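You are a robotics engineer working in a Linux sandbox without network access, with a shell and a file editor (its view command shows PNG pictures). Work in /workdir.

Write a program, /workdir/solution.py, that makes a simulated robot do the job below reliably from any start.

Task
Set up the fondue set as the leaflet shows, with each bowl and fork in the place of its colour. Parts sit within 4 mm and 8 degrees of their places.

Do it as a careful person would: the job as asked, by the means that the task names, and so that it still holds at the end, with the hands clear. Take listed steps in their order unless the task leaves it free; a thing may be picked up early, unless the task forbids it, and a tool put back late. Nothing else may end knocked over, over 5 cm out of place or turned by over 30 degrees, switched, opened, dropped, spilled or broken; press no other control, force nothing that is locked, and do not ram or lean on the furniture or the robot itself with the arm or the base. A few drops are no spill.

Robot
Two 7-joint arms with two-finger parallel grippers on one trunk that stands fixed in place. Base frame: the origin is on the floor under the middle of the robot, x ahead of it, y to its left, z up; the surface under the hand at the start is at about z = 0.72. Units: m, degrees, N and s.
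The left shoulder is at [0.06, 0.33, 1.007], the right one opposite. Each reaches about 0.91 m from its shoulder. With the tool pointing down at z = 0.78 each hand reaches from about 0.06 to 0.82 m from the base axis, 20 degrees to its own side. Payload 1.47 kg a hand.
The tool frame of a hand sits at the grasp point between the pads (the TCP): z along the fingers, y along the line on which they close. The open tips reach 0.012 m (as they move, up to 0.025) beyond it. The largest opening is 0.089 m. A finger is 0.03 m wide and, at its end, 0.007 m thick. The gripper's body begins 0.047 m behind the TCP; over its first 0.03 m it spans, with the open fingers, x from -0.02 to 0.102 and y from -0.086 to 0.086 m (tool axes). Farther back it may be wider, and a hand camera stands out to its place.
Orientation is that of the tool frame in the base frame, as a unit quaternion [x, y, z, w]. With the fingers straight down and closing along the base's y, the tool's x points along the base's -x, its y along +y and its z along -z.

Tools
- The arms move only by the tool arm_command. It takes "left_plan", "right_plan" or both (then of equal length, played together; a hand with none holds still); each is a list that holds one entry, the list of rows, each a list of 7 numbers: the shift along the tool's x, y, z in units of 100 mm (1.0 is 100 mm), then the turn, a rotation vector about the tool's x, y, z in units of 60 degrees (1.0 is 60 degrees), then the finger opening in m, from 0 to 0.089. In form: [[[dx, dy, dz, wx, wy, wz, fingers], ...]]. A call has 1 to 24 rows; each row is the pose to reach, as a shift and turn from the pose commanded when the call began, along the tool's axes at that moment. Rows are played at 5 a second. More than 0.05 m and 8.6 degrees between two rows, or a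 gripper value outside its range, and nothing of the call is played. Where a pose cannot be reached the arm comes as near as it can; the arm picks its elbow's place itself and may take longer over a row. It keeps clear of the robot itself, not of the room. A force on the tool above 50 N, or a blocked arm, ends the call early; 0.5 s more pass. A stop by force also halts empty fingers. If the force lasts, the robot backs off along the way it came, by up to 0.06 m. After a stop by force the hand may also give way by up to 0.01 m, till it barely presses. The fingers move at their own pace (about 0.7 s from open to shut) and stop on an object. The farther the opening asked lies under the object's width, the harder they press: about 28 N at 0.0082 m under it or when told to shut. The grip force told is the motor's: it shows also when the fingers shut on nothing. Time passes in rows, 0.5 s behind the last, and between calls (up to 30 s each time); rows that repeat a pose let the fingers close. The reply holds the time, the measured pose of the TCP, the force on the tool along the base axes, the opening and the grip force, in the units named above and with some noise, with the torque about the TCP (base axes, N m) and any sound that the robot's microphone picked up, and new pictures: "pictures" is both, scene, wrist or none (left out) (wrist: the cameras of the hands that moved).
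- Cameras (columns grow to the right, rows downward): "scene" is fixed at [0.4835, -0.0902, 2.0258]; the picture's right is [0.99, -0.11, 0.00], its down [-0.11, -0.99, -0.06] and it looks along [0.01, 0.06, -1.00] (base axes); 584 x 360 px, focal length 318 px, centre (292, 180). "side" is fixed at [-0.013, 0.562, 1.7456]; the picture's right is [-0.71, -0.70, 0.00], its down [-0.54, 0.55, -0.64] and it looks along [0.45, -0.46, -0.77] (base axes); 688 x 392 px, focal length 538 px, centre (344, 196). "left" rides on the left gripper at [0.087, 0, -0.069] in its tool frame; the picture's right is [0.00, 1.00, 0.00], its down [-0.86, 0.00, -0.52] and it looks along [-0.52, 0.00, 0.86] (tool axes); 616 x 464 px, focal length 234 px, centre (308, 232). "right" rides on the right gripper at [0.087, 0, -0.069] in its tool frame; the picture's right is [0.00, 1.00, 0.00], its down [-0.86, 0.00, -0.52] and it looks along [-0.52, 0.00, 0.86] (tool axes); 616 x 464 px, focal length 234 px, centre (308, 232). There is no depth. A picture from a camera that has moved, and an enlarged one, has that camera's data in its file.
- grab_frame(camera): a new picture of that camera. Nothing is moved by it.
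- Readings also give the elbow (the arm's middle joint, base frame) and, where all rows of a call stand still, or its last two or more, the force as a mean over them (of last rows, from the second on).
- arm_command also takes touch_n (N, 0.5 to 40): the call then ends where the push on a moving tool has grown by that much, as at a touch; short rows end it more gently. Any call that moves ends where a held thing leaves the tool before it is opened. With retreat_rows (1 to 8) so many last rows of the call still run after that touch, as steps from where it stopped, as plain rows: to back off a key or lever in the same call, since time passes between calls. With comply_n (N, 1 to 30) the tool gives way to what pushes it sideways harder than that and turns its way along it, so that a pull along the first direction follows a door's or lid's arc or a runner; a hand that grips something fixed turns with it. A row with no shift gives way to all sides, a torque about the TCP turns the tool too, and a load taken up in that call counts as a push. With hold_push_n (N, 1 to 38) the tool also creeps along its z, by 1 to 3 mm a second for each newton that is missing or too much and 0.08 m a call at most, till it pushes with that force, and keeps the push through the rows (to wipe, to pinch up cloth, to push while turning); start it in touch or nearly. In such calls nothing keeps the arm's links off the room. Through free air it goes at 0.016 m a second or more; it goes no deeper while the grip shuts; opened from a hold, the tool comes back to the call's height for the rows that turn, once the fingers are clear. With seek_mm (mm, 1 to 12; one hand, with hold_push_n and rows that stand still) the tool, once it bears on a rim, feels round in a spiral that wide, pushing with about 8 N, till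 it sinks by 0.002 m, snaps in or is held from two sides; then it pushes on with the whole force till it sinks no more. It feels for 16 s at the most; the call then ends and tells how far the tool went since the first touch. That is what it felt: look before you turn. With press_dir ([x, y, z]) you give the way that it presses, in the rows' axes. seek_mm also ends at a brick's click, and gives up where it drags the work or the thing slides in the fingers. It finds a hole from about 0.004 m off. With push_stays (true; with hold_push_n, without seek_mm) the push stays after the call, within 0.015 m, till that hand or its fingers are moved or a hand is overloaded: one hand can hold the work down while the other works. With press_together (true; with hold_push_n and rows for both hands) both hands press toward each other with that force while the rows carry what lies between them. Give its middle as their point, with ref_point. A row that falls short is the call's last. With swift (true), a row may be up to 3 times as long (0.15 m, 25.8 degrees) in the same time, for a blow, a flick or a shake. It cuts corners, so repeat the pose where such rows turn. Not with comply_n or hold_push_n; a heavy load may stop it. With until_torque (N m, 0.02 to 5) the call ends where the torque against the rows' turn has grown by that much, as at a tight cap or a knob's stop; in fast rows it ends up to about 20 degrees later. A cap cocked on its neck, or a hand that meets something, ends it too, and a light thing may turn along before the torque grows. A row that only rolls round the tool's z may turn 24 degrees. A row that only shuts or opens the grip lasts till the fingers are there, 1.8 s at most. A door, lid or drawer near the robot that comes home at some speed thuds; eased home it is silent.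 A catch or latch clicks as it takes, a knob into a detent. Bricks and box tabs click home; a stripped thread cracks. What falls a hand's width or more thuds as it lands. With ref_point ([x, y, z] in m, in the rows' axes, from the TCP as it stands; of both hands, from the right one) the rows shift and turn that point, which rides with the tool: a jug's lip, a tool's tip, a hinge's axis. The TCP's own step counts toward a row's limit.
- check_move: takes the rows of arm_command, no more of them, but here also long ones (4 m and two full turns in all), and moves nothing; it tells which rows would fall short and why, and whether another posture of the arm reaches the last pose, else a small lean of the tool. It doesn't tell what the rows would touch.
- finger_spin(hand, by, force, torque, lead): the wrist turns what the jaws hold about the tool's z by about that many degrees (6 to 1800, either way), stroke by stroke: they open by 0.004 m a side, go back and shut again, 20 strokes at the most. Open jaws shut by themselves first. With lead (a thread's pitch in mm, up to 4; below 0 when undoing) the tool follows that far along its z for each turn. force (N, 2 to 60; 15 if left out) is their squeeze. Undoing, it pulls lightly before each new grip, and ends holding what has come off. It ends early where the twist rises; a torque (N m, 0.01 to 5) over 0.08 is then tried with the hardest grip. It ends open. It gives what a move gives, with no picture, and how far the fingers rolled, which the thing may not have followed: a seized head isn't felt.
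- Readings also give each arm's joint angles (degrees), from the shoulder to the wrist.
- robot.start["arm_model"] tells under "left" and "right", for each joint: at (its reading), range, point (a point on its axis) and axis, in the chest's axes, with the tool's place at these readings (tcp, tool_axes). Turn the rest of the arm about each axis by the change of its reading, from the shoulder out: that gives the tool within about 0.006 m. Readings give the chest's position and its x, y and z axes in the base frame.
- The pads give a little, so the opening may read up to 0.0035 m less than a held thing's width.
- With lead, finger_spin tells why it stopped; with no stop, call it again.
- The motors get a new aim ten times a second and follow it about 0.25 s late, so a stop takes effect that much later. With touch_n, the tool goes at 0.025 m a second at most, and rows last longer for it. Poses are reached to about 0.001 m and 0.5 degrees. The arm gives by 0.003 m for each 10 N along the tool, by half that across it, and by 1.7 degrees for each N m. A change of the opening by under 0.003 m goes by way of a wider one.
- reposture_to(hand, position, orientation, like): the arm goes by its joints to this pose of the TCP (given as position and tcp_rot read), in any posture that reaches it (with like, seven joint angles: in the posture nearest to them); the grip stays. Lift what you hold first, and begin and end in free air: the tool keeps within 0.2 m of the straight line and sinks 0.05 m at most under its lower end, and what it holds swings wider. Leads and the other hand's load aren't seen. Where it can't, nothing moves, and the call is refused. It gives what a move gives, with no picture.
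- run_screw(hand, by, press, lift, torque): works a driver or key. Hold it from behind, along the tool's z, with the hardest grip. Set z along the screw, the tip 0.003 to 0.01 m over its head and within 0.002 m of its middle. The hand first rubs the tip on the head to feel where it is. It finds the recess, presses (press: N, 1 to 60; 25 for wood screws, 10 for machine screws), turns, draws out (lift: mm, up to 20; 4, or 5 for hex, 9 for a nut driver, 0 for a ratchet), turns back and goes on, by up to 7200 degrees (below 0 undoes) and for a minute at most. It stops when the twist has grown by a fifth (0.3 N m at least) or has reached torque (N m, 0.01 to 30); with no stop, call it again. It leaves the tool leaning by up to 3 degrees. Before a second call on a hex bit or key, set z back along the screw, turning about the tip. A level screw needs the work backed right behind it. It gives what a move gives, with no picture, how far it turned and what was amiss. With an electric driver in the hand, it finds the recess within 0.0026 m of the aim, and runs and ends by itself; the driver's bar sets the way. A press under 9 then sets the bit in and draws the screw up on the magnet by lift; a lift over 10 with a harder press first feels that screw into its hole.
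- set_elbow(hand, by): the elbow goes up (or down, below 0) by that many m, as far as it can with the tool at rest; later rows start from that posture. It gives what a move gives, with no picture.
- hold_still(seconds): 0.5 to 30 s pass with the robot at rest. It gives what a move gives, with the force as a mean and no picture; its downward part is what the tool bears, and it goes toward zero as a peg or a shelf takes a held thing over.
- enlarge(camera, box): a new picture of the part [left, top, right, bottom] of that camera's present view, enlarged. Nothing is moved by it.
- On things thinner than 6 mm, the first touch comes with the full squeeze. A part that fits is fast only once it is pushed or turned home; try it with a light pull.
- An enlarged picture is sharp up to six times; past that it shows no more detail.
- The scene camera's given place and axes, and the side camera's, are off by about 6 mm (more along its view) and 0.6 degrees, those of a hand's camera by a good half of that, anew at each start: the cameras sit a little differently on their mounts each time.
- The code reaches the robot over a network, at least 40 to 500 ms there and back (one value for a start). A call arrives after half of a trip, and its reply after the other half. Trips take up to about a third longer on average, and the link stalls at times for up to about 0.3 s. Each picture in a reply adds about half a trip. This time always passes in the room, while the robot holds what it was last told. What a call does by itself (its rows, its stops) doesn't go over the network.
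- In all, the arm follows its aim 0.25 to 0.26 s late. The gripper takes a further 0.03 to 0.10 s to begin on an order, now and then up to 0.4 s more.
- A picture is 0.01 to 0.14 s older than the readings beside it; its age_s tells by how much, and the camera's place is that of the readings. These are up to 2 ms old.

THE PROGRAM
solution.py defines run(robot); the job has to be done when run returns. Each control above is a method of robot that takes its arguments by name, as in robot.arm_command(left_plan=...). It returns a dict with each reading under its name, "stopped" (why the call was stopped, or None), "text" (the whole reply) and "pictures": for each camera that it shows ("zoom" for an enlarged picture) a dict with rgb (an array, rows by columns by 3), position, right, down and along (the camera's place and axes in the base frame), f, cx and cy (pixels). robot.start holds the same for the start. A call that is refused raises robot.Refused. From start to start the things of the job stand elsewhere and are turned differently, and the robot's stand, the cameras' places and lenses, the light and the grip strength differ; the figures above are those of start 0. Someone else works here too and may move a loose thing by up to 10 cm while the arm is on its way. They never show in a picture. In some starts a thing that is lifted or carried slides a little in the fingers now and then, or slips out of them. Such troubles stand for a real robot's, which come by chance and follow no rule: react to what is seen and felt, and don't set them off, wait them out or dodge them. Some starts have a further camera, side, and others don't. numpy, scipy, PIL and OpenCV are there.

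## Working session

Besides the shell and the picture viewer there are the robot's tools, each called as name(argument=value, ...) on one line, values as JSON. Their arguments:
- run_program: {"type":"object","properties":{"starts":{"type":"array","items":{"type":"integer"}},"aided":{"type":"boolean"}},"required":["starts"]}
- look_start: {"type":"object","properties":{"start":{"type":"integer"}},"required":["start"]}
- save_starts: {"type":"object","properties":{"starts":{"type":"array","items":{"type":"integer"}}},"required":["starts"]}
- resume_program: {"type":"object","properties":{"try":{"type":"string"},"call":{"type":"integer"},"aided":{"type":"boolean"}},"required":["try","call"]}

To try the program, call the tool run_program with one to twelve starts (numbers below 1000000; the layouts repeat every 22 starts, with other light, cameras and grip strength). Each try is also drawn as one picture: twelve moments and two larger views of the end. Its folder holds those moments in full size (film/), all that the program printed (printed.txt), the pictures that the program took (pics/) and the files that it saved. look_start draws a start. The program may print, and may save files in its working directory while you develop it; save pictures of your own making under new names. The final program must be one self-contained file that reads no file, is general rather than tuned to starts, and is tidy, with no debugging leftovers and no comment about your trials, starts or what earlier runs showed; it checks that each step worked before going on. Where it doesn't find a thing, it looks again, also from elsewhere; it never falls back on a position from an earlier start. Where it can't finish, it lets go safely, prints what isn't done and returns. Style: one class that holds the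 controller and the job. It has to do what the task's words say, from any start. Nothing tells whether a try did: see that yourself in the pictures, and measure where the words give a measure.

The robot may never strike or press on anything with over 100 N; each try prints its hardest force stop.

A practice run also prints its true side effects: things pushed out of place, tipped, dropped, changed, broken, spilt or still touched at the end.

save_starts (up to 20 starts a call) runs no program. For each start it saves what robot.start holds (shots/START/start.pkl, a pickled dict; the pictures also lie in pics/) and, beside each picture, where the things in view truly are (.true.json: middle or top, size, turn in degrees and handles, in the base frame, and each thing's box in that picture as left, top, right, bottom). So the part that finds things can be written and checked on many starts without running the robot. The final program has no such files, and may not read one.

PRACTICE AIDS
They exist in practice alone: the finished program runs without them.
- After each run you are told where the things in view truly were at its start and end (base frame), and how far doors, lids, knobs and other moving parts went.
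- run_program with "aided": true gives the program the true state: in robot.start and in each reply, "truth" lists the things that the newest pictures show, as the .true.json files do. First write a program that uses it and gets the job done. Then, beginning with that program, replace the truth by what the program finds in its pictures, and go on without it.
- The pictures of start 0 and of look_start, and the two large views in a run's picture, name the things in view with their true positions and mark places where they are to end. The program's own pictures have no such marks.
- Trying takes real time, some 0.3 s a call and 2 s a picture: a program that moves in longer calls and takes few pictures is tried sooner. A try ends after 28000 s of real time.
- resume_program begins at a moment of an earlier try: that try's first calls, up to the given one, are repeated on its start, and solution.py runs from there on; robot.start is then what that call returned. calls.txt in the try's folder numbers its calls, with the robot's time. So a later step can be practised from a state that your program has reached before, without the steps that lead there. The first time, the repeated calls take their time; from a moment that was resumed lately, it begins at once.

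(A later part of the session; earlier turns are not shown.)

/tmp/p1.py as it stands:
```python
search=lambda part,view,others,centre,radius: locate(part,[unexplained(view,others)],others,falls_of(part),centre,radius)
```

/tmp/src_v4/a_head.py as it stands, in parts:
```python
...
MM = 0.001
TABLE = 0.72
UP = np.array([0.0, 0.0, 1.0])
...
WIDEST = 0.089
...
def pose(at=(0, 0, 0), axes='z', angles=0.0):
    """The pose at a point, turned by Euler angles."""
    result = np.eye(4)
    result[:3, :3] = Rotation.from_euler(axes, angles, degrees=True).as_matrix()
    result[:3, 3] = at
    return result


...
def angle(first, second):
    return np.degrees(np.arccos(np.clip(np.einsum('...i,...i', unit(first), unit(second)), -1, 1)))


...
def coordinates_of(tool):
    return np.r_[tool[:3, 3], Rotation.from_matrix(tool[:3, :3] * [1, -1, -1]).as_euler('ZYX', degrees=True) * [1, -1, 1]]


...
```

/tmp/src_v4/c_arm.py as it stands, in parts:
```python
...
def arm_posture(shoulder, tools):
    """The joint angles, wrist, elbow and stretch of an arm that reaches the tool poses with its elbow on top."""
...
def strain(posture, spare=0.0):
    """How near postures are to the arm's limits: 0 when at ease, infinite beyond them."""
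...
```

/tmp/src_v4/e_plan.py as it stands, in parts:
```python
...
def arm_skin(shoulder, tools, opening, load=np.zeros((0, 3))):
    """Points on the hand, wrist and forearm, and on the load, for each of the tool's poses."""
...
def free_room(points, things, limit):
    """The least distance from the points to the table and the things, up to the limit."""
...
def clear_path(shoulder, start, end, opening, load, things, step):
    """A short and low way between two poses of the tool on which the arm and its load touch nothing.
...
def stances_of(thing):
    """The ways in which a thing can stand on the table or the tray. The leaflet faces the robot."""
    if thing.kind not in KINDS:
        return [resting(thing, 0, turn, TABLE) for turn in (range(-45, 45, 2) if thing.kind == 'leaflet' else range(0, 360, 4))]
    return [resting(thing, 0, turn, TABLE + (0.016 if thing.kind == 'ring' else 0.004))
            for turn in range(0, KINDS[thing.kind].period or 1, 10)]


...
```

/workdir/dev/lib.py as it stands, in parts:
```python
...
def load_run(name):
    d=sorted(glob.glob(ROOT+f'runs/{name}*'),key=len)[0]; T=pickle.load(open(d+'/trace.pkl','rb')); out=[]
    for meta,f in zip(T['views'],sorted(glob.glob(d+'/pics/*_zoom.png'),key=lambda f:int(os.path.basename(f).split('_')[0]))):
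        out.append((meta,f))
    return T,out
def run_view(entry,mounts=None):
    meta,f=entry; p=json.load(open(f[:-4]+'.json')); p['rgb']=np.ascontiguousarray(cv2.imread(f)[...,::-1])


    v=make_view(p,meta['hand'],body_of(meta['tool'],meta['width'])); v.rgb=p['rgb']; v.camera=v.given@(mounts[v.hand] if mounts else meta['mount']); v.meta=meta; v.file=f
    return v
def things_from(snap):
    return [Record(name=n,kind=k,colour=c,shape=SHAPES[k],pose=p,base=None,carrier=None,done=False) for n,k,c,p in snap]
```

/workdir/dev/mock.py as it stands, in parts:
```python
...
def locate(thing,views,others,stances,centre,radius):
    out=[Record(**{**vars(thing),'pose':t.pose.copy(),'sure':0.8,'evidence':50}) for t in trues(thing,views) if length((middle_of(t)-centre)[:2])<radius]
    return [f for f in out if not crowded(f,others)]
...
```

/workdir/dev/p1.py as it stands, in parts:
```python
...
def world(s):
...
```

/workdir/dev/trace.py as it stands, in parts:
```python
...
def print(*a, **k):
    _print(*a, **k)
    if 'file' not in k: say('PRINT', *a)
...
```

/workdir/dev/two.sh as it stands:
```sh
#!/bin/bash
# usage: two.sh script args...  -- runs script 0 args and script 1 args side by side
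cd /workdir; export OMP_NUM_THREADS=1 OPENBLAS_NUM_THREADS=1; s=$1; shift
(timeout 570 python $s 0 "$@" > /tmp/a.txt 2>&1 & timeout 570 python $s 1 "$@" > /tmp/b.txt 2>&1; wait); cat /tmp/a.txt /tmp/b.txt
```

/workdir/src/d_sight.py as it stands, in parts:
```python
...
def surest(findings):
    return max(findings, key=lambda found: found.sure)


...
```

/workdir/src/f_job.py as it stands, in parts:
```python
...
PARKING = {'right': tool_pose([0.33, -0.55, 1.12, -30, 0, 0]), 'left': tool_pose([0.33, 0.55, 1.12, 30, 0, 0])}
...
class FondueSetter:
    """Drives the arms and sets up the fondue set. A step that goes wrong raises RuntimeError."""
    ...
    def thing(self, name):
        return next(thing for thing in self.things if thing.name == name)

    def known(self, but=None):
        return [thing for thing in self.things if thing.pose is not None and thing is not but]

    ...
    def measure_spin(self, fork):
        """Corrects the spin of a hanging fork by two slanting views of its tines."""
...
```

```bash
cd /workdir; cat > dev/tw.py <<'EOF'
# cup / tea light confusion in survey views
import sys; sys.path.insert(0,'/workdir/dev'); from lib import *
half=int(sys.argv[1]); runs=sorted(os.path.basename(d) for pat in sys.argv[2:] for d in glob.glob(ROOT+'runs/'+pat))
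for name in runs[half::2]:
    try: T,E=load_run(name)
    except Exception as e: continue
    V=[run_view(e,T['mounts']) for e in E[:7]+E[13:15]]
    things=things_from(E[15][0]['before']); others=[t for t in things if t.pose is not None and t.kind not in('cup','tea light','tray')]
    tr={}
    for e in E[:15]:
        for x in e[0]['truth']: tr[x['name']]=x
    out=[]
    for tn in ('candle cup','tea light'):
        if tn not in tr: out.append('?'); continue
        for k in ('cup','tea light'):
            t=[x for x in things if x.kind==k][0]; t=Record(**{**vars(t),'pose':None})
            F=locate(t,V,others,stances_of(t),np.r_[tr[tn]['centre'][:2],TABLE],0.015)
            b=surest(F) if F else None
            out.append(f"{k[:3]}@{tn[:3]} "+(f"{b.sure:.2f} e{b.evidence:4.0f} z{(b.pose[2,3]-TABLE)/MM:3.0f} t{angle(b.pose[:3,2],UP):2.0f}" if b else 'none'))
        out[-1]+=f" T{tr[tn]['tilt']}"
    print(name[:3],name[9:],*out,sep='|',flush=True)
EOF
time dev/two.sh dev/tw.py '020_*' '018_*' '016_*'
```

```text
016|0|cup@can 0.63 e  26 z  9 t 6|tea@can 0.50 e  13 z 13 t 8 T0|cup@tea 0.41 e  12 z-10 t14|tea@tea 0.77 e  29 z  0 t 1 T0
016|13|cup@can 0.63 e  71 z -3 t 3|tea@can 0.52 e  37 z  5 t 8 T0|cup@tea 0.36 e  11 z -7 t 9|tea@tea 0.78 e  55 z -0 t 2 T0
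016|19|cup@can 0.66 e  28 z  2 t 4|tea@can 0.62 e  20 z  6 t 0 T15|cup@tea 0.45 e  33 z -3 t 8|tea@tea 0.81 e  80 z  8 t 1 T0
016|27|cup@can 0.65 e  28 z  2 t 8|tea@can 0.65 e  24 z  2 t 4 T0|cup@tea 0.49 e  45 z  0 t 7|tea@tea 0.82 e  85 z  8 t 2 T0
016|3|cup@can 0.70 e  54 z -3 t 3|tea@can 0.65 e  36 z  4 t 4 T0|cup@tea 0.41 e  35 z -8 t 6|tea@tea 0.80 e 113 z -0 t 3 T0
016|43|cup@can 0.69 e  31 z  3 t 8|tea@can 0.68 e  25 z  2 t 3 T0|cup@tea 0.46 e  28 z -1 t16|tea@tea 0.83 e  67 z -0 t 3 T0
018|100|cup@can 0.68 e  79 z -2 t 2|tea@can 0.54 e  37 z  7 t 4 T0|cup@tea 0.41 e  39 z -6 t 7|tea@tea 0.78 e 119 z -1 t 2 T0
018|103|cup@can 0.62 e  27 z  5 t 7|tea@can 0.59 e  18 z  6 t14 T0|cup@tea 0.43 e  12 z -2 t18|tea@tea 0.79 e  33 z  2 t 2 T0
018|106|cup@can 0.65 e  31 z  6 t 7|tea@can 0.57 e  20 z  3 t 3 T0|cup@tea 0.43 e  14 z -7 t10|tea@tea 0.75 e  29 z  1 t 0 T0
018|93|cup@can 0.57 e  24 z 11 t10|tea@can 0.58 e  20 z  7 t 7 T0|cup@tea 0.48 e  42 z  0 t 8|tea@tea 0.84 e  87 z  8 t 2 T0
018|95|cup@can 0.68 e  79 z -2 t 3|tea@can 0.53 e  36 z  6 t 8 T0|cup@tea 0.43 e  20 z -3 t13|tea@tea 0.80 e  51 z -1 t 2 T0
018|98|cup@can 0.68 e  32 z  7 t 6|tea@can 0.65 e  22 z  6 t 4 T0|cup@tea 0.37 e  15 z -9 t12|tea@tea 0.75 e  53 z -1 t 4 T0
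020|110|cup@can 0.60 e  25 z  5 t 6|tea@can 0.58 e  18 z  4 t 5 T0|cup@tea 0.42 e  12 z  3 t13|tea@tea 0.77 e  31 z  3 t 1 T0
020|113|cup@can 0.65 e  47 z  5 t 2|tea@can 0.63 e  34 z 11 t 5 T0|cup@tea 0.43 e  31 z -7 t 9|tea@tea 0.78 e  79 z -0 t 4 T0
020|118|cup@can 0.69 e  62 z -1 t 8|tea@can 0.67 e  43 z  8 t 9 T0|cup@tea 0.41 e  22 z -1 t11|tea@tea 0.81 e  60 z  7 t 2 T0
020|123|cup@can 0.65 e  74 z -2 t 4|tea@can 0.57 e  45 z  6 t 7 T0|cup@tea 0.38 e  15 z -1 t15|tea@tea 0.78 e  56 z  1 t 2 T0
020|127|cup@can 0.61 e  80 z -1 t 2|tea@can 0.43 e  27 z  4 t 5 T0|cup@tea 0.41 e  23 z -7 t 6|tea@tea 0.75 e  64 z -1 t 4 T0
020|130|cup@can 0.66 e  77 z -3 t 6|tea@can 0.57 e  43 z -3 t10 T0|cup@tea 0.44 e  25 z-12 t10|tea@tea 0.89 e  62 z  1 t 7 T0
016|1|cup@can 0.60 e  31 z -3 t 9|tea@can 0.58 e  24 z  7 t 8 T0|cup@tea 0.35 e  10 z  1 t 8|tea@tea 0.72 e  52 z  6 t14 T17
016|16|cup@can 0.60 e  46 z -4 t 3|tea@can 0.53 e  28 z  0 t 3 T0|cup@tea 0.47 e  17 z  1 t 7|tea@tea 0.82 e  40 z -0 t 4 T0
016|24|cup@can 0.49 e  18 z  7 t18|tea@can 0.45 e  11 z  7 t 5 T0|cup@tea 0.39 e  10 z -5 t10|tea@tea 0.73 e  28 z  5 t 1 T0
016|29|cup@can 0.69 e  80 z -3 t 4|tea@can 0.55 e  38 z  5 t 6 T0|cup@tea 0.48 e  27 z -2 t17|tea@tea 0.80 e  50 z  0 t 1 T0
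016|33|cup@can 0.65 e  43 z -3 t 6|tea@can 0.56 e  24 z  7 t12 T0|cup@tea 0.39 e  10 z -9 t 9|tea@tea 0.80 e  29 z  0 t 8 T0
016|8|cup@can 0.62 e  49 z -2 t 7|tea@can 0.56 e  30 z  1 t12 T0|cup@tea 0.45 e  26 z  0 t 6|tea@tea 0.78 e  55 z  8 t 3 T0
018|102|cup@can 0.65 e  30 z  7 t 8|tea@can 0.62 e  22 z  7 t 4 T0|cup@tea 0.49 e  23 z  3 t20|tea@tea 0.84 e  51 z  1 t 2 T0
018|105|cup@can 0.68 e  99 z -1 t 2|tea@can 0.60 e  60 z  3 t 5 T0|cup@tea 0.46 e  32 z -6 t 6|tea@tea 0.79 e  69 z -0 t 4 T0
018|90|cup@can 0.70 e  33 z  5 t 8|tea@can 0.63 e  23 z  7 t 7 T0|cup@tea 0.41 e  12 z -0 t13|tea@tea 0.77 e  31 z  4 t 2 T0
018|94|cup@can 0.62 e  50 z -3 t 8|tea@can 0.58 e  35 z  3 t 2 T0|cup@tea 0.45 e  31 z -7 t 6|tea@tea 0.75 e  65 z -1 t 2 T0
018|97|cup@can 0.78 e 112 z  7 t 5|tea@can 0.64 e  57 z 10 t 5 T0|cup@tea 0.46 e  25 z-13 t21|tea@tea 0.83 e  73 z -1 t 0 T0
018|99|cup@can 0.72 e  37 z  9 t 6|tea@can 0.54 e  23 z  9 t11 T0|cup@tea 0.46 e  13 z -5 t15|tea@tea 0.80 e  33 z  2 t 1 T0
020|111|cup@can 0.68 e  33 z -0 t 2|tea@can 0.74 e  27 z  2 t 6 T0|cup@tea 0.37 e  12 z -7 t18|tea@tea 0.73 e  56 z  5 t15 T17
020|114|cup@can 0.63 e  98 z -2 t 2|tea@can 0.52 e  48 z  5 t 5 T0|cup@tea 0.33 e   8 z -7 t10|tea@tea 0.77 e  56 z  1 t 2 T0
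020|119|cup@can 0.68 e  89 z  6 t 5|tea@can 0.53 e  40 z  9 t 6 T0|cup@tea 0.45 e  24 z-13 t19|tea@tea 0.84 e  60 z -1 t 7 T0
020|126|cup@can 0.58 e  45 z -5 t 4|tea@can 0.55 e  31 z  7 t16 T0|cup@tea 0.41 e  12 z  6 t10|tea@tea 0.78 e  31 z  3 t 2 T0
020|129|cup@can 0.57 e  28 z  5 t 9|tea@can 0.58 e  19 z  5 t13 T15|cup@tea 0.42 e  28 z -1 t 6|tea@tea 0.85 e  87 z  8 t 2 T0
020|131|cup@can 0.69 e  35 z  5 t 7|tea@can 0.57 e  20 z  8 t 3 T0|cup@tea 0.48 e  29 z -2 t13|tea@tea 0.86 e  67 z -1 t 1 T0
real	0m35.281s
user	1m7.347s
sys	0m1.107s
```

```bash
cd /workdir; grep -n -B12 -A14 'REFUSED' runs/020_start111/log.txt | cut -c1-220 | head -60; grep -c reposture_to runs/020_start111/log.txt; grep -l REFUSED runs/0{15,16,17,18,20}_*/log.txt
```

```text
579-[654 2638s]    r n2  at [ 0.6244 -0.3317  0.9577] [68.7 29.9 -0.2] miss [ 0.  -0.  -0.4] 0.3 w 88.9 F [-0.6, 0.2, 0.1] el 69  
580-[655 2639s] accept cup FAILED 0.29 moved  [ 0.6579 -0.2392  0.8508] tilt 101.0 yaw -4.0 | err [224.9 186.8 118.8] true tilt 0 yaw 109.0
581-[655 2639s] spot_anyhow cup False cpu 1562
582-[656 2639s]    r n12  at [ 0.7311 -0.1531  1.1283] [53.4 39.7  0.4] miss [-0.8  1.3 -1.6] 0.4 w 88.9 F [-0.5, 0.9, 0.1] el 62  
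583-[658 2643s]    r n23  at [0.8047 0.1479 0.9762] [13.9 59.9 -0.2] miss [5.1 0.1 1.5] 0.2 w 88.9 F [0.0, -0.7, 0.3] el 62  
584-[660 2679s]    r n16  at [0.8575 0.0408 0.9723] [44.5 60.2 -0.9] miss [-1.4  0.3 -2.4] 0.5 w 88.9 F [-0.1, -0.1, -0.1] el 28  
585-[661 2683s] accept cup FAILED 0.21 moved  [1.0916 0.2638 0.7373] tilt 55.6 yaw 90.1 | err [658.6 689.8   5.3] true tilt 0 yaw 109.0
586-[661 2683s] spot_anyhow cup False cpu 1617
587-[662 2683s]    r n20  at [0.6445 0.0426 1.1312] [-6.3 39.9  0.2] miss [-0.4 -1.2  1.3] 0.3 w 88.9 F [0.7, -0.2, -0.4] el 159  
588-[664 2689s]    set_elbow 0.071 None el 159 -> 53 tool moved 0.4
589-[665 2721s]    r n24  at [ 0.364  -0.484   1.1251] [-23.    4.2   0. ] miss [-1.   0.2  3.8] 0.2 w 88.9 F [0.2, -0.6, 0.5] el 229  
590-[666 2727s]    r n5  at [ 0.3304 -0.5503  1.1174] [-30.    0.   -0.1] miss [ 0.4 -0.3 -2.6] 0.1 w 88.9 F [-0.1, -1.0, -0.5] el 237  
591:[667 2728s] REFUSED reposture_to it found no way there; nothing moved
592-[667 2728s] PRINT Setback: reposture_to was refused: it found no way there; nothing moved.
593-[668 2728s]    set_elbow 0.078 None el 236 -> 92 tool moved 1.1
594-[669 2730s]    r n3  at [ 0.3295 -0.5517  1.1211] [-30.    0.   -0.1] miss [-0.5 -1.7  1.1] 0.1 w 88.9 F [0.6, 0.6, -0.6] el 103  
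595-[670 2731s]    reposture_to None
596-[671 2735s]    set_elbow 0.03 None el 150 -> 59 tool moved 0.5
597-[672 2736s]    l n21  at [0.3559 0.1862 1.0865] [31.7 20.   0.3] miss [-0.7 -2.2  0.3] 0.3 w 88.6 F [-0.4, -0.1, -0.5] el 134  
598-[674 2741s]    set_elbow 0.025 None el 135 -> 39 tool moved 0.4
599-[675 2773s]    l n24  at [0.3302 0.273  0.9582] [-90.9  30.2   0.1] miss [ 1.4  0.9 -1.9] 0.2 w 88.6 F [0.0, 0.4, 0.2] el 316  
600-[676 2779s]    l n2  at [0.3281 0.2727 0.9604] [-91.2  29.7  -0.1] miss [-0.7  0.6  0.3] 0.4 w 88.6 F [0.7, -0.2, -0.5] el 315  
601-[678 2780s]    set_elbow 0.146 None el 315 -> 69 tool moved 0.6
602-[679 2782s]    l n24  at [0.2542 0.147  0.962 ] [ 7.3 19.4  0. ] miss [0.5 0.1 1.9] 0.2 w 88.6 F [-0.2, -1.3, 0.3] el 295  
603-[680 2787s]    l n8  at [0.2376 0.1183 0.9602] [29.  29.8 -0. ] miss [ 0.1 -1.4  0.1] 0.2 w 88.6 F [0.6, 0.0, -0.4] el 386  
604-[681 2790s] accept cup FAILED 0.03 moved  [0.3265 0.1686 0.8337] tilt 114.1 yaw 115.2 | err [-106.5  594.6  101.7] true tilt 0 yaw 109.0
605-[682 2790s]    set_elbow 0.222 None el 386 -> 43 tool moved 0.3
12
runs/016_start19/log.txt
runs/020_start111/log.txt
```

```bash
cd /workdir; cat src/c_arm.py; grep -n -B14 -A6 'PRINT Setback' runs/020_start113/log.txt | cut -c1-190 | head -80
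```

```text
# ---------------------------------------------------------------- the robot's build

UPPER_ARM, FOREARM, WRIST = (0.0525, 0.293), (0.0775, 0.3425), (0.076, 0.247)
PAD_WIDTH = 0.033
PALM = (block((-24, -53, -47), (31, 53, -85)), block((-34, -51, -85), (37, 51, -152)),
        block((-57, -17, -83), (-30, 17, -118)), rod(40, 150, pose((0, 0, -0.30))))
CAMERA_MOUNT = (block((-13, -13, -13), (13, 13, 13), place=pose((0.094, 0, -0.083), 'y', -31)),
                block((-36, -4, -4), (36, 4, 4), place=pose((0.064, 0, -0.104), 'y', -33)))
PALM_SKIN = np.vstack([skin_of(solid, 0.012) for solid in PALM + CAMERA_MOUNT])


def fingertip(opening):
    """How far the fingertips reach beyond the TCP."""
    return 0.012 - 0.042 + np.sqrt(0.055 ** 2 - (0.0355 - (WIDEST - opening) / 2) ** 2)


@functools.lru_cache(maxsize=None)
def fingers(opening_mm):
    """The solids and the skin of both fingers with their links, in the tool's axes."""
    face, tip, knuckle = opening_mm / 2, fingertip(opening_mm * MM) / MM, 55 + 0.38 * opening_mm
    solids = []
    for side in (-1, 1):
        solids += [block((-16.5, side * face, tip), (16.5, side * (face + 7), tip - 41)),
                   block((-9, side * (face + 7), tip - 8), (9, side * (face + 14), tip - 41)),
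                   block((-16, side * (face + 2), tip - 41), (16, side * (face + 20), -47)),
                   block((-8, side * (face + 20), tip - 46), (8, side * (face + 34), -60)),
                   block((-8, side * (face + 20), tip - 56), (8, side * knuckle, -85))]
    return solids, np.vstack([skin_of(solid, 0.008) for solid in solids])


def arm_posture(shoulder, tools):
    """The joint angles, wrist, elbow and stretch of an arm that reaches the tool poses with its elbow on top."""
    upper, fore = np.hypot(*UPPER_ARM), np.hypot(*FOREARM)
    along, flange = tools[:, :3, 2], tools[:, :3, 3] - WRIST[1] * tools[:, :3, 2] - shoulder
    forearm = unit((tools[:, :3, 3] - shoulder) * [1, 1, 0])
    for _ in range(6):
        wrist = flange + WRIST[0] * np.cross(unit(np.cross(forearm, along)), along)
        stretch = length(wrist)
        bend = np.arccos(np.clip((stretch ** 2 - upper ** 2 - fore ** 2) / (2 * upper * fore), -1, 1))
        swing = np.arctan2(wrist[:, 1], wrist[:, 0])
        rise = (np.arctan2(np.hypot(wrist[:, 0], wrist[:, 1]), wrist[:, 2])
                - np.arctan2(fore * np.sin(bend), upper + fore * np.cos(bend)))
        slope = rise + bend + np.arctan2(*FOREARM)
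        forearm = np.c_[np.cos(swing) * np.sin(slope), np.sin(swing) * np.sin(slope), np.cos(slope)]
    hand = Rotation.from_euler('ZY', np.c_[swing, slope]).as_matrix().transpose(0, 2, 1) @ tools[:, :3, :3] * [-1, -1, 1]
    lift = rise - np.arctan2(*UPPER_ARM)
    joints = np.degrees(np.c_[swing, lift, 0 * swing, slope - lift, np.arctan2(hand[:, 1, 2], hand[:, 0, 2]),
                              np.arccos(np.clip(hand[:, 2, 2], -1, 1)), np.arctan2(hand[:, 2, 1], -hand[:, 2, 0])])
    if shoulder[1] > 0:
        joints[:, ::2] *= -1
    elbow = upper * np.c_[np.cos(swing) * np.sin(rise), np.sin(swing) * np.sin(rise), np.cos(rise)]
    return Record(joints=joints, wrist=wrist + shoulder, elbow=elbow + shoulder, stretch=stretch,
                  outward=length(wrist[:, :2]))


def strain(posture, spare=0.0):
    """How near postures are to the arm's limits: 0 when at ease, infinite beyond them."""
    joints = np.abs(posture.joints)
    near = np.maximum(0, [(posture.stretch - 0.59) / 0.052, (0.2 - posture.outward) / 0.07, (joints[:, 3] - 155) / 17,
                          (joints[:, 4] - 50) / 50, (35 - joints[:, 5]) / 22, (joints[:, 5] - 130) / 30,
                          (joints[:, 6] - 110) / 45])
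    return np.where(near.max(axis=0) > 1 + spare, np.inf, (near ** 2).sum(axis=0))

297-[250 649s]    l n24  at [ 0.7161 -0.1286  1.0108] [-33.8  40.    0.3] miss [-2.1  0.2 -2.2] 0.5 w 12.9 F [-0.4, 0.8, -0.1] el 5  
298-[251 655s]    l n4  at [ 0.7242 -0.1471  1.0133] [-33.3  40.    0.4] miss [0.2 0.7 0.1] 0.4 w 12.9 F [0.7, -0.6, 0.2] el 4  
299-[252 656s] accept blue fork OK 0.51 moved [ 0.2 -0.8 -0.3] [ 0.7297 -0.1502  0.9408] tilt 0.8 yaw 86.9
300-[252 656s] accept board OK 0.70 moved [0.1 0.3 0. ] [ 0.6444 -0.079   0.779 ] tilt 0.0 yaw -90.0 | err [ 0.4  1.  -0. ] true tilt 0 yaw -90.0
301-[253 656s]    l n3 T4 at [ 0.7241 -0.1493  0.995 ] [-33.4  39.4   0.6] miss [ 0.5 -1.2  0.4] 0.7 w 12.9 F [0.4, 0.4, 0.0] el 6  
302-[254 659s]    l n22 T4 at [ 0.7235 -0.1482  0.9023] [-34.1  39.9   1. ] miss [-0.1 -0.1  6.7] 0.5 w 12.9 F [0.3, -0.5, 1.2] el 7 STOP stopped in row 22 (left hand): the force on the tool
303-[254 664s] set_in True left -0.3
304-[255 664s]    l n3  at [ 0.7235 -0.1482  0.9024] [-34.2  40.    1.1] miss [0.  0.  0.1] 0.1 w 27.0 F [0.4, -0.1, 0.1] el 7  
305-[256 666s]    l n8 T15 at [ 0.7227 -0.1491  0.967 ] [-34.2  40.    1.1] miss [-0.3 -0.1 -0.7] 0.1 w 27.0 F [-0.7, 0.5, -0.2] el 6  
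306-[258 669s]    l n4  at [ 0.7492 -0.1063  0.9884] [-34.2  40.    1.1] miss [-1.1  1.1  0.7] 0.0 w 27.0 F [0.5, -0.8, 0.1] el 3  
307-[259 671s] accept blue fork OK 0.66 moved [0.4 0.6 0.3] [ 0.7298 -0.1504  0.8303] tilt 0.0 yaw 86.7
308-[259 671s] seat blue fork board True
309-[260 671s]    l n24  at [0.3781 0.4756 1.1068] [16.6  4.5  0. ] miss [ 1.5 -1.5  1.4] 0.1 w 88.6 F [-0.3, 0.0, 0.0] el 64  
310-[261 678s]    l n5  at [0.3301 0.5493 1.1212] [30.1 -0.2  0.2] miss [ 0.1 -0.7  1.2] 0.3 w 88.6 F [-0.1, 0.9, -0.4] el 69  
311:[261 680s] PRINT Setback: the left hand found no way.
312-[261 680s] DONE blue fork
313-[262 680s]    l n24  at [0.6032 0.1065 0.9924] [-77.1  38.4   0.1] miss [ 0.1 -1.5 -1.7] 0.3 w 88.6 F [0.3, -0.5, 0.4] el 27  
314-[263 688s]    l n4  at [0.6138 0.0904 0.9903] [-79.7  39.6   0.2] miss [-1.2  1.5  1.8] 0.6 w 88.6 F [-0.8, -0.2, 0.2] el 39  
315-[265 689s]    l n23  at [ 0.5148 -0.1013  1.0141] [10.  30.1 -0.2] miss [-0.2  0.3 -0.8] 0.2 w 88.6 F [0.4, 0.0, 0.6] el 72  
316-[266 695s] accept board OK 0.82 moved [-0.5 -0.3  0. ] [ 0.644  -0.0793  0.779 ] tilt 0.0 yaw -89.9 | err [-0.   0.7  0. ] true tilt 0 yaw -90.0
317-[266 695s] accept ring OK 0.74 moved [ 0.4  0.3 -0.2] [ 0.6247 -0.0794  0.8038] tilt 0.1 yaw 30.1 | err [-0.3  0.6 -0.2] true tilt 0 yaw -90.0
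--
372-[305 806s] accept yellow fork OK 0.55 moved [0.2 0.  0.2] [ 0.7287 -0.0531  0.9416] tilt 0.3 yaw 114.2 | err [-0.3  0.9 -0.4] true tilt 0 yaw -67.0
373-[305 806s] accept board OK 0.58 moved [0.5 0.5 0. ] [ 0.644  -0.0789  0.779 ] tilt 0.0 yaw -89.9 | err [0.  1.1 0. ] true tilt 0 yaw -90.0
374-[306 806s]    l n3 T4 at [ 0.7229 -0.0521  0.9934] [-25.9  30.    0.3] miss [-0.4  0.1 -0.6] 0.2 w 12.7 F [0.3, 1.1, -0.9] el 5  
375-[307 808s]    l n22 T4 at [ 0.7241 -0.053   0.9145] [-25.7  29.9  -0.2] miss [ 0.8 -0.8 19.5] 0.2 w 12.7 F [-1.1, -0.5, -0.6] el 7 STOP stopped in row 19 (left hand): the force on the to
376-[308 813s]    l n7 SEEK at [ 0.7247 -0.0512  0.9019] [-25.3  30.1  -1. ] miss [  0.6   1.8 -12.6] 0.7 w 12.7 F [-2.3, -1.2, 3.2] el 7  
377-[309 831s]    l n3 T4 at [ 0.7242 -0.0517  0.9019] [-25.   30.1  -0.8] miss [-0.5 -0.5  6.9] 0.4 w 12.7 F [-0.3, 0.6, 1.5] el 6 STOP stopped in row 3 (left hand): the force on the tool c
378-[309 832s] set_in True left -0.1
379-[310 832s]    l n3  at [ 0.7243 -0.0517  0.9019] [-24.9  30.1  -0.9] miss [ 0.1  0.  -0. ] 0.1 w 26.4 F [-0.3, -0.2, 0.1] el 6  
380-[311 834s]    l n8 T15 at [ 0.7256 -0.0505  0.9677] [-25.   30.1  -0.8] miss [ 1.   0.5 -0.3] 0.0 w 26.4 F [-0.3, 0.7, 0.4] el 7  
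381-[313 837s]    l n6  at [ 0.7459 -0.0057  0.9873] [-25.   30.1  -0.8] miss [-1.2 -0.3  0.2] 0.0 w 26.4 F [0.6, -1.1, 0.2] el 16  
382-[314 840s] accept yellow fork OK 0.83 moved [0.2 0.2 0.4] [ 0.7292 -0.0546  0.8304] tilt 0.0 yaw 114.2 | err [0.2 0.4 0.4] true tilt 0 yaw -67.0
383-[314 840s] seat yellow fork board True
384-[315 840s]    l n24  at [0.3483 0.5277 1.1142] [25.4  1.3 -0.4] miss [ 1.   0.9 -0.3] 0.5 w 88.8 F [-0.1, 0.3, 0.4] el 44  
385-[316 848s]    l n4  at [0.3309 0.5496 1.1202] [30.3 -0.1  0.3] miss [ 0.9 -0.4  0.2] 0.4 w 88.8 F [-0.3, -0.5, -0.4] el 51  
386:[316 850s] PRINT Setback: the left hand found no way.
387-[316 850s] DONE yellow fork
388-[317 850s]    l n24  at [0.6121 0.0879 0.9888] [-80.2  39.9   0.2] miss [-2.5 -1.   0.3] 0.2 w 88.8 F [0.3, -0.5, 0.6] el 17  
389-[318 858s]    l n1  at [0.6154 0.0898 0.9878] [-80.1  39.9   0.1] miss [ 0.8  0.9 -0.7] 0.1 w 88.8 F [-0.3, -1.0, -0.4] el 18  
390-[320 858s]    l n23  at [ 0.5147 -0.1015  1.0144] [ 9.9 29.6  0.2] miss [ 0.1  0.  -0.5] 0.5 w 88.8 F [-0.3, 0.4, 0.8] el 35  
391-[321 864s] accept board OK 0.82 moved [-0.3 -0.5  0. ] [ 0.6437 -0.0793  0.779 ] tilt 0.0 yaw -89.9 | err [-0.3  0.7  0. ] true tilt 0 yaw -90.0
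392-[321 864s] accept ring OK 0.74 moved [ 0.1  0.  -0.1] [ 0.6246 -0.0794  0.8039] tilt 0.1 yaw 30.1 | err [-0.4  0.6 -0.1] true tilt 0 yaw -90.0
```

```bash
cd /workdir; cat src/e_plan.py; grep -h -B3 -A3 REFUSED runs/016_start19/log.txt | cut -c1-200
```

```text
# ---------------------------------------------------------------- planning

ROOM = 0.014    # how much wider than a part the fingers open around it
HOVER = 0.025   # how high over its seat a part is measured before it is set in
BALL = unit(np.array([way for way in itertools.product((-1, 0, 1), repeat=3) if any(way)], float))


def grasp_at(place, width, contact, cost):
    """A way to hold a part: the tool's pose in the part's axes, and the middle of the pads' touch in the tool's."""
    return Record(place=place, width=width, opening=min(width + ROOM, WIDEST), contact=contact, cost=cost)


@functools.lru_cache(maxsize=None)
def grasps_of_kind(name, lying):
    """The ways to hold a kind of part, but for the swing about its axis. A short one that lies is also held end to end."""
    grasps, span = [], np.ptp(SHAPES[name].skin[:, 2])
    options = [option for option in KINDS[name].grips if lying or not option.lying]
    for option, lean in itertools.product(options, range(-170, 181, 10)):
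        pad = np.stack(np.meshgrid(np.linspace(-0.5, 0.5, 34) * PAD_WIDTH, 0, fingertip(option.width) - np.arange(31) * MM),
                       -1).reshape(-1, 3)
        leaned = apply(tool_pose([0, 0, 0, 0, lean, 0]), pad)
        rise = option.low - leaned[:, 2].min() if abs(lean) <= 90 else option.high - leaned[:, 2].max()
        touching = (leaned[:, 2] + rise < option.high) & (leaned[:, 2] + rise > max(option.low, 0))
        hidden = 38 < lean < 65 and SHAPES[name].slender
        for side in (1, -1) if option.radius else (0,):
            place = tool_pose([-leaned[touching, 0].mean(), side * option.radius, rise, 0, lean, 0])
            grasps.append(grasp_at(place, option.width, pad[touching].mean(axis=0), option.cost + 0.7 * hidden))
    if lying and SHAPES[name].slender and span < WIDEST - 0.01:
        for side, across in itertools.product((1, -1), (0, -0.013, 0.013)):
            contact = np.array([across, 0, fingertip(span) - 0.005])
            grasps.append(grasp_at(pose(span / 2 * UP, 'x', 90 * side) @ pose(-contact), span, contact, 1 + 50 * abs(across)))
    return grasps


def grasps_of(part):
    """The ways to hold a part as it stands or lies."""
    grasps, up = [], part.pose[2, :3]
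    swings = np.array([pose(angles=heading(up) + swing) for swing in range(0, 360, 10)])
    floor = skin_at(part)[:, 2].min() + 0.5 * MM if up[2] < 0.9 else 0
    for grasp in grasps_of_kind(part.kind, abs(up[2]) < 0.7):
        for place in swings @ grasp.place:
            slant, steep = up @ place[:3, 1], -up @ place[:3, 2]
            if abs(slant) < 0.4 and steep > 0.3:
                unseen = max(0, -15 * place[:2, 0] @ part.shape.middle[:2])
                sunk = max(0, floor - apply(part.pose @ place, fingers(round(grasp.width / MM))[1])[:, 2].min())
                grasps.append(grasp_at(shifted(place, up * sunk), grasp.width, grasp.contact,
                                       grasp.cost + 2 * (1 - steep) + 8 * slant ** 2 + unseen))
    return grasps


def twisted(grasp, degrees):
    """The tool's pose in the part's axes if the part has turned between the pads."""
    return grasp.place @ pose(grasp.contact, 'y', degrees) @ pose(-grasp.contact)


def way_in(tool):
    """The most nearly upward direction in which open fingers come off what is between them."""
    return unit(UP - tool[2, 1] * tool[:3, 1])


def arm_skin(shoulder, tools, opening, load=np.zeros((0, 3))):
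    """Points on the hand, wrist and forearm, and on the load, for each of the tool's poses."""
    skin = np.vstack([fingers(round(opening / MM))[1], PALM_SKIN, load])
    posture = arm_posture(shoulder, tools)
    joints = [posture.wrist + part * (posture.elbow - posture.wrist) for part in (0, 0.25, 0.5)]
    joints.append(tools[:, :3, 3] - WRIST[1] * tools[:, :3, 2])
    return np.concatenate([skin @ tools[:, :3, :3].transpose(0, 2, 1) + tools[:, None, :3, 3]]
                          + [joint[:, None] + 0.06 * BALL for joint in joints], axis=1)


def free_room(points, things, limit):
    """The least distance from the points to the table and the things, up to the limit."""
    columns = np.ascontiguousarray(points.reshape(-1, 3).T)
    low, high = columns.min(axis=1, initial=np.inf), columns.max(axis=1, initial=-np.inf)
    limit = min(limit, low[2] - TABLE)
    for thing, solid in ((thing, solid) for thing in things for solid in thing.shape.solids):
        place = thing.pose @ solid.place
        centre, half = place[:3, 3], np.abs(place[:3, :3]) @ solid.half + max(limit, 0)
        if (centre - half < high).all() and (centre + half > low).all():
            near = columns
            for axis in (2, 0, 1):
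                near = near.compress(np.abs(near[axis] - centre[axis]) < half[axis], axis=1)
            limit = distance_to(solid, unapply(place, near.T)).min(initial=limit)
    return limit


def crowding(shoulder, tool, opening, things):
    """The cost of coming down on a part with the tool, by how close the hand comes to the things."""
    heights = np.array([0, 0.012, 0.025, 0.045, 0.07, 0.1])
    points = arm_skin(shoulder, shifted(np.tile(tool, (6, 1, 1)), heights[:, None] * way_in(tool)), opening)
    tips = points[0, :len(fingers(round(opening / MM))[1])]
    tips[:, 2] = np.maximum(tips[:, 2], tips[:, 2].min() + 7 * MM)
    tight = free_room(tips, things, 0.006)
    wide = free_room(points[:, len(tips):], things, 0.015) if tight > 0.002 else 0
    tight = free_room(points[1:, :len(tips)], things, tight) if wide > 0.003 else 0
    return ((0.006 - tight) / 0.003) ** 2 + ((0.015 - wide) / 0.009) ** 2 if tight > 0.002 else np.inf


def effort(shoulder, tools, rise):
    """The strain of working at each of the tool's poses and at a height above it."""
    costs = [strain(arm_posture(shoulder, shifted(tools, UP * height))) for height in (-0.005, rise)]
    return np.maximum(*costs) + 0.6 * (1 + tools[:, 2, 2])


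def best_move(part, goals, shoulders, others, spoilt, limit=np.inf, held=None):
    """The cheapest hand, grasp and goal by which the part goes to one of the goals in a single move.

    The first of the shoulders' hands is preferred, and tool poses that went wrong earlier are avoided."""
    grasps = [held] if held else grasps_of(part)
    places = np.array([grasp.place for grasp in grasps]).reshape(-1, 4, 4)
    rise = 2 * HOVER + max(goals[0].depth, KINDS[part.kind].depth if part.base else 0)
    best, known = None, {}

    def surcharge(hand, tool, opening, obstacles):
        key = hand, opening, len(obstacles), (np.round(tool * 500) + 0.0).tobytes()
        if key not in known:
            known[key] = crowding(shoulders[hand], tool, opening, obstacles) + sum(
                3 for earlier in spoilt if length(earlier[:3, 3] - tool[:3, 3]) < 0.02
                and length(turn_of(between(earlier, tool))) < 25)
        return known[key]

    for rank, (hand, shoulder) in enumerate(shoulders.items() if grasps else ()):
        picks = part.pose @ places
        puts = np.array([goal.pose for goal in goals])[:, None] @ places
        costs = (effort(shoulder, puts.reshape(-1, 4, 4), rise).reshape(len(goals), -1)
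                 + (0 if held else effort(shoulder, picks, rise)) + [grasp.cost for grasp in grasps]
                 + angle(picks[:, :3, 0], puts[..., :3, 0]) / 400 + 0.3 * rank)
        for goal, index in zip(*np.unravel_index(np.argsort(costs, axis=None), costs.shape)):
            cost, opening = costs[goal, index], grasps[index].opening
            if cost >= 0.85 * limit - 0.05:
                break
            cost += 0 if held else surcharge(hand, picks[index], opening, others + [part])
            if cost < limit:
                cost += surcharge(hand, puts[goal, index], opening, others)
            if cost < limit:
                best, limit = Record(hand=hand, grasp=grasps[index], goal=goals[goal], cost=cost), cost
    return best


def path_through(shoulder, corners, step):
    """Tool poses along corners given as coordinates whose swing is counted from the arm's own direction."""
    pieces = [np.linspace(start, end, 1 + int(max(1, np.ceil(length((end - start)[:3]) / step),
                                                  np.ceil((length((end - start)[3:]) + 200 * length((end - start)[:2]))
                                                          / (200 * step)))))[1:]
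              for start, end in zip(corners[:-1], corners[1:])]
    coordinates = np.vstack(pieces)
    coordinates[:, 3] += heading(coordinates[:, :3] - shoulder)
    return tool_pose(coordinates)


def clear_path(shoulder, start, end, opening, load, things, step):
    """A short and low way between two poses of the tool on which the arm and its load touch nothing.

    Only near an end that is tight may the way be as tight. The narrower it is, the shorter are its steps."""
    ends = np.array([coordinates_of(start), coordinates_of(end)])
    ends[:, 3] = wrapped(ends[:, 3] - heading(ends[:, :3] - shoulder))
    inward = np.c_[unit((shoulder - ends[:, :3]) * [1, 1, 0]), np.zeros((2, 3))]
    routes = [ends]
    for height, pull, drawn in itertools.product(np.arange(0.78, 1.13, 0.025), (0, 0.04, 0.1, -0.06), (0, 0.1, 0.2, -0.1)):
        tops = ends + pull * inward
        tops[:, 2] = np.maximum(ends[:, 2], height)
        middle = tops.mean(axis=0) + drawn * inward.mean(axis=0)
        for lean in (middle[4], middle[4] / 2 + 7, 0):
            routes.append(np.array([ends[0], tops[0], np.r_[middle[:4], lean, middle[5]], tops[1], ends[1]]))
    routes.sort(key=lambda route: length(np.diff(route[:, :3], axis=0)).sum() + np.abs(np.diff(route[:, 4])).sum() / 900)
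    end_skins = arm_skin(shoulder, np.array([start, end]), opening, load)
    end_rooms = np.array([free_room(skin, things, 0.02) for skin in end_skins])
    for margin, spare in ((0.015, 0.0), (0.008, 0.1), (0.004, 0.2)):
        for route in routes:
            tools = path_through(shoulder, route, 0.012)
            if np.isfinite(strain(arm_posture(shoulder, tools), spare)).all():
                skins = arm_skin(shoulder, tools, opening, load)
                needs = (end_rooms - 1.5 * MM + 0.2 * length(skins[:, None, ::20] - end_skins[:, ::20]).mean(axis=2)).min(axis=1)
                if free_room(skins[needs >= margin], things, margin) >= margin and all(
                        free_room(skin, things, need) >= need for skin, need in zip(skins, needs) if need < margin):
                    return path_through(shoulder, route, min(step, 2.5 * margin))
    return None


def resting(thing, tilt, turn, height):
    """The pose in which a thing, tilted and turned, rests at a height with its coloured part over the origin."""
    place = pose(axes='xz', angles=(tilt, turn))
    return shifted(place, np.r_[-apply(place, thing.shape.coat)[:, :2].mean(axis=0),
                                height - apply(place, thing.shape.skin)[:, 2].min()])


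def stances_of(thing):
    """The ways in which a thing can stand on the table or the tray. The leaflet faces the robot."""
    if thing.kind not in KINDS:
        return [resting(thing, 0, turn, TABLE) for turn in (range(-45, 45, 2) if thing.kind == 'leaflet' else range(0, 360, 4))]
    return [resting(thing, 0, turn, TABLE + (0.016 if thing.kind == 'ring' else 0.004))
            for turn in range(0, KINDS[thing.kind].period or 1, 10)]


def falls_of(part):
    """The ways in which a part may rest after a fall: on the table, on the board or on the stand."""
    if part.shape.slender:
        turns = [(0, 0)] + [(90, turn) for turn in range(0, 360, 6)]
    else:
        turns = [(tilt, turn) for tilt in ((0, 20) if part.kind == 'ring' else range(0, 181, 30))
                 for turn in np.linspace(0, 360, 1 + int(15 * np.sin(np.radians(tilt))), endpoint=False)]
    return [resting(part, tilt, turn, TABLE + height) for tilt, turn in turns for height in (0.003, 0.024, 0.085)]


def misplacement(part, place):
    """How far (m) a part is from a pose, and by how many degrees it is tilted and spun."""
    change, period = between(place, part.pose), KINDS[part.kind].period
    on_axis = part.shape.middle * UP
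    return (length(apply(change, on_axis) - on_axis), angle(change[:3, 2], UP),
            abs(wrapped(heading(change[:3, 0]), period)) if period else 0)
[40 140s]    l n14  at [0.2786 0.3284 0.9617] [-0.4  9.8  0.3] miss [-0.7 -0.1  0.8] 0.4 w 88.8 F [0.5, -1.0, 0.5] el 146  
[42 173s]    l n19  at [0.2747 0.4191 0.8674] [-60.   30.3  -0. ] miss [ 0.3  1.3 -0. ] 0.3 w 88.8 F [-0.5, -0.4, 0.5] el 121  
[44 182s]    l n24  at [0.2004 0.3877 0.9176] [-60.1  30.1   0.1] miss [ 18.5  85.3 -12.4] 91.7 w 88.8 F [-0.1, 0.5, 0.2] el 163  
[45 183s] REFUSED arm_command row 1 steps farther than a row can; nothing moved
[45 183s] PRINT Stopped: row 1 steps farther than a row can; nothing moved.
[46 183s]    l n19  at [0.331  0.5512 1.121 ] [29.9 -0.1  0. ] miss [1.  1.2 1. ] 0.1 w 88.8 F [1.2, 0.1, 0.8] el 28  
[46 188s] PRINT Not done: cup, tea light, leg, leg, leg, ring, blue bowl, green bowl, yellow bowl, red bowl, blue fork, green fork, yellow fork, red fork, pot, lid.
```

```bash
cd /workdir; cat dev/spin.py; grep -H SPIN runs/020_*/log.txt | sed -E 's/runs.020_start([0-9]+).log.txt:\[([0-9]+) [0-9]+s\] SPIN/\1 \2/; s/\[[^]]*\]//g' | head -70
```

```text
# ======== development: spins the forks at random on their first placing, and takes the tine views without acting on them
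_rng = np.random.default_rng(); _goals_in = FondueSetter.goals_in; _offsets = {}
def goals_in(J, part, base, seat, spins):
    if part.kind == 'fork' and base.kind == 'board':
        spins = [s + _offsets.setdefault(part.name, _rng.uniform(-4, 4) if _rng.random() < 0.5 else _rng.uniform(-25, 25) if _rng.random() < 0.8 else _rng.uniform(-90, 90)) for s in spins]
    return _goals_in(J, part, base, seat, spins)
FondueSetter.goals_in = goals_in
_mis = misplacement
misplacement = lambda part, place: (*_mis(part, place)[:2], 0) if part.kind == 'fork' else _mis(part, place)
_ms = FondueSetter.measure_spin
def measure_spin(J, fork):
    fork.pose = pose(fork.pose[:3, 3], 'z', heading(J.board.pose[:3, 0])); _ms(J, fork)
FondueSetter.measure_spin = measure_spin
110 263 blue fork  tilt 0.0 yaw 7.1
110 287 green fork  tilt 0.0 yaw 11.1 | err  true tilt 0 yaw -170.0
110 311 yellow fork  tilt 0.0 yaw 1.1 | err  true tilt 0 yaw -1.0
110 339 red fork  tilt 0.0 yaw -2.9 | err  true tilt 0 yaw -3.0
113 292 green fork  tilt 0.0 yaw -89.9 | err  true tilt 0 yaw -90.0
113 343 red fork  tilt 0.0 yaw -91.9 | err  true tilt 0 yaw -91.0
114 328 blue fork  tilt 0.0 yaw -95.4
114 351 green fork  tilt 0.0 yaw -99.4 | err  true tilt 0 yaw -99.0
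114 376 yellow fork  tilt 0.0 yaw -83.4 | err  true tilt 0 yaw -82.0
114 402 red fork  tilt 0.0 yaw -87.4 | err  true tilt 0 yaw -86.0
118 297 blue fork  tilt 0.0 yaw 1.2
118 321 green fork  tilt 0.0 yaw 5.2 | err  true tilt 0 yaw -175.0
118 347 yellow fork  tilt 0.0 yaw 5.2 | err  true tilt 0 yaw -177.0
118 372 red fork  tilt 0.0 yaw -18.8 | err  true tilt 0 yaw -18.0
119 271 blue fork  tilt 0.0 yaw 19.3
119 296 green fork  tilt 0.0 yaw 23.3 | err  true tilt 0 yaw -158.0
119 322 yellow fork  tilt 0.0 yaw 21.3 | err  true tilt 0 yaw -157.0
119 348 red fork  tilt 0.0 yaw -6.7 | err  true tilt 0 yaw -8.0
123 290 blue fork  tilt 0.0 yaw -117.7
123 316 green fork  tilt 0.0 yaw -89.7 | err  true tilt 0 yaw -90.0
123 344 yellow fork  tilt 0.0 yaw -167.7 | err  true tilt 0 yaw -166.0
123 370 red fork  tilt 0.0 yaw -91.7 | err  true tilt 0 yaw -92.0
126 325 blue fork  tilt 0.0 yaw 94.7
126 346 green fork  tilt 0.0 yaw 86.7 | err  true tilt 0 yaw -92.0
126 369 yellow fork  tilt 0.0 yaw 114.7 | err  true tilt 0 yaw -66.0
126 394 red fork  tilt 0.0 yaw 112.7 | err  true tilt 0 yaw -68.0
127 280 blue fork  tilt 0.0 yaw -97.8
127 304 green fork  tilt 0.0 yaw -95.8 | err  true tilt 0 yaw -96.0
127 327 yellow fork  tilt 0.0 yaw -13.8 | err  true tilt 0 yaw 168.0
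127 353 red fork  tilt 0.0 yaw -33.8 | err  true tilt 0 yaw -35.0
129 271 blue fork  tilt 0.0 yaw -91.6
129 295 green fork  tilt 0.0 yaw -93.6 | err  true tilt 0 yaw -95.0
129 321 yellow fork  tilt 0.0 yaw -103.6 | err  true tilt 0 yaw -103.0
129 345 red fork  tilt 0.0 yaw -79.6 | err  true tilt 0 yaw -78.0
130 274 blue fork  tilt 0.0 yaw -76.2
130 299 green fork  tilt 0.0 yaw -94.2 | err  true tilt 0 yaw -94.0
130 325 yellow fork  tilt 0.0 yaw -100.2 | err  true tilt 0 yaw -100.0
130 347 red fork  tilt 0.0 yaw -90.2 | err  true tilt 0 yaw -89.0
131 289 blue fork  tilt 0.0 yaw -93.7
131 311 green fork  tilt 0.0 yaw -95.7 | err  true tilt 0 yaw -95.0
131 335 yellow fork  tilt 0.0 yaw -75.7 | err  true tilt 0 yaw -74.0
131 360 red fork  tilt 0.0 yaw -97.7 | err  true tilt 0 yaw -98.0
```

```bash
cd /workdir; cat dev/p1.py | head -60; cat > /tmp/t113.py <<'EOF'
import sys; sys.path.insert(0,'/workdir/dev')
exec(open('/workdir/dev/p1.py').read().split("if __name__")[0])
T,E=load_run('020_start113')
e=[e for e in E if e[0]['call']==264][0]
W=world(113%22); J=FondueSetter(W.robot)
for t,(n,k,c,p) in zip(J.things,e[0]['before']): t.pose=p
J.active='left'; fork=J.thing('blue fork')
def travel(hand,target):
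    t0=time.process_time()
    print(coordinates_of(target).round(3), arm_posture(J.shoulders[hand],target[None]).joints.round(), strain(arm_posture(J.shoulders[hand],target[None])), free_room(arm_skin(J.shoulders[hand],target[None],WIDEST),J.known(),0.1))
    print(clear_path(J.shoulders[hand],PARKING[hand],target,WIDEST,np.zeros((0,3)),J.known(),0.038) is None, time.process_time()-t0)
J.travel=travel; J.view=lambda *a:None
try: J.measure_spin(fork)
except Exception as ex: print(ex)
print(J.thing('leaflet').pose.round(3), J.thing('rack').pose.round(3))
EOF
OMP_NUM_THREADS=1 python /tmp/t113.py
```

```text
# offline planning over the true layouts
exec(open('/workdir/dev/lib.py').read())
NAMES={'cup':'candle cup','tea light':'tea light','ring':'pot ring','pot':'fondue pot','lid':'fondue lid'}
def world(s):
    R=Record(start=pickle.load(open(ROOT+f'shots/{s}/start.pkl','rb')),Refused=KeyError)
    J=FondueSetter(R); T=truth(s); get=lambda n:[t for t in T if t['name']==n]
    b=get('fondue board')[0]; J.thing('board').pose=pose((*b['centre'][:2],TABLE),'z',b['yaw'])@pose((0,-0.02,0))
    f=[t for t in T if 'fork' in t['name'] and t['name'][0] in 'yrg'][0]; k={'y':3,'r':1,'g':0}[f['name'][0]]
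    rack=J.thing('rack'); rack.pose=pose((*f['centre'][:2],TABLE),'z',f['yaw']+90)@pose((-0.12,-RACK_FORKS[k][1]*MM,0))
    r=get('pot ring')[0]; J.thing('tray').pose=pose((*r['centre'][:2],TABLE),'z',r['yaw']+90)@pose((-0.0715,-0.062,0))
    L=pickle.load(open(ROOT+'dev/leaflets.pkl','rb'))[s%22]; J.thing('leaflet').pose=pose((L[0,3]+(TABLE-L[2,3])*0.3,L[1,3],TABLE),'z',heading(L[:3,0]))
    legs=iter(RACK_SEATS['leg'])
    for p in J.parts:
        if p.kind=='leg': p.pose=J.seat_pose(rack,next(legs)); p.base=rack
        elif p.kind=='fork': p.pose=J.seat_pose(rack,RACK_SEATS['fork'][('green','red','blue','yellow').index(p.colour)]); p.base=rack
        else:
            t=get(NAMES.get(p.kind,f'{p.colour} dip bowl'))
            if not t: print('  no truth for',p.name); p.done=True; continue
            t=t[0]; p.pose=pose(t['centre'],'z',t['yaw'])@pose(-p.shape.middle)
            if p.pose[2,3]<TABLE: p.pose[2,3]=TABLE
    return J
if __name__=='__main__':
  for s in map(int,sys.argv[1:]):
    J=world(s); out=[]; t0=time.time(); here={h:PARKING[h] for h in HANDS}
    for p in J.parts:
        for k in range(3):
            if p.done: break
            try: m=J.plan(p)
            except RuntimeError as e: out.append(f'{p.name}:FAIL'); p.pose=J.seat_pose(J.thing(p.carrier),p.seat); p.done=True; break
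            sh=J.shoulders[m.hand]; hov=J.above(p,m.grasp); flag=''
            if clear_path(sh,here[m.hand],hov,m.grasp.width+ROOM,np.zeros((0,3)),J.known(),0.03) is None: flag+='!go'
            d=KINDS[p.kind].depth; c=apply(np.linalg.inv(m.grasp.place),p.shape.skin); A=shifted(p.pose@m.grasp.place,UP*(HOVER+(d if p.base else 0.01))); B=shifted(m.goal.pose@m.grasp.place,UP*(m.goal.depth+HOVER))
            path=clear_path(sh,A,B,m.grasp.width,c,J.known(p),0.03)
            if path is None: flag+='!carry'
            p.pose=m.goal.pose; p.base=m.goal.base; J.active=m.hand; here={h:PARKING[h] for h in HANDS}; here[m.hand]=J.above(p,m.grasp)
            dd,tt,ss=misplacement(p,J.seat_pose(J.thing(p.carrier),p.seat)); p.done=dd<0.003 and tt<5 and ss<5
            out.append(f"{p.name.replace(' ','')[:2] if p.kind not in('bowl','fork') else p.name[0]+p.kind[0].upper()}:{m.hand[0]}{coordinates_of(m.grasp.place)[4]:.0f}{'w' if m.grasp.width<0.01 and p.kind=='bowl' else ''}/{m.cost:.1f}{'' if p.done else '>>'}{flag}")
    print(s,f'{time.time()-t0:.0f}s',' '.join(o for o in out if '!' in o or '>' in o or 'FAIL' in o or float(o.split('/')[1])>1.2),flush=True)
[  0.63   -0.079   0.86  -35.655  40.      0.   ] [[36. 49.  0. 64.  0. 27. -0.]] [0.24326468] 0.03277825020965571
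True 1.7900642379999998
[ 0.608 -0.171  0.86   9.345 40.     0.   ] [[ 50.  49.   0.  72. -49.  48.  90.]] [0.00028143] 0.03277825349451649
False 0.027752189999999732
'NoneType' object has no attribute 'camera'
[[ 0.995 -0.099 -0.019  0.847]
 [ 0.099  0.995 -0.003 -0.12 ]
 [ 0.019  0.001  1.     0.729]
 [ 0.     0.     0.     1.   ]] [[ 0.99  -0.138  0.     0.646]
 [ 0.138  0.99  -0.     0.238]
 [-0.     0.     1.     0.72 ]
 [ 0.     0.     0.     1.   ]]
```

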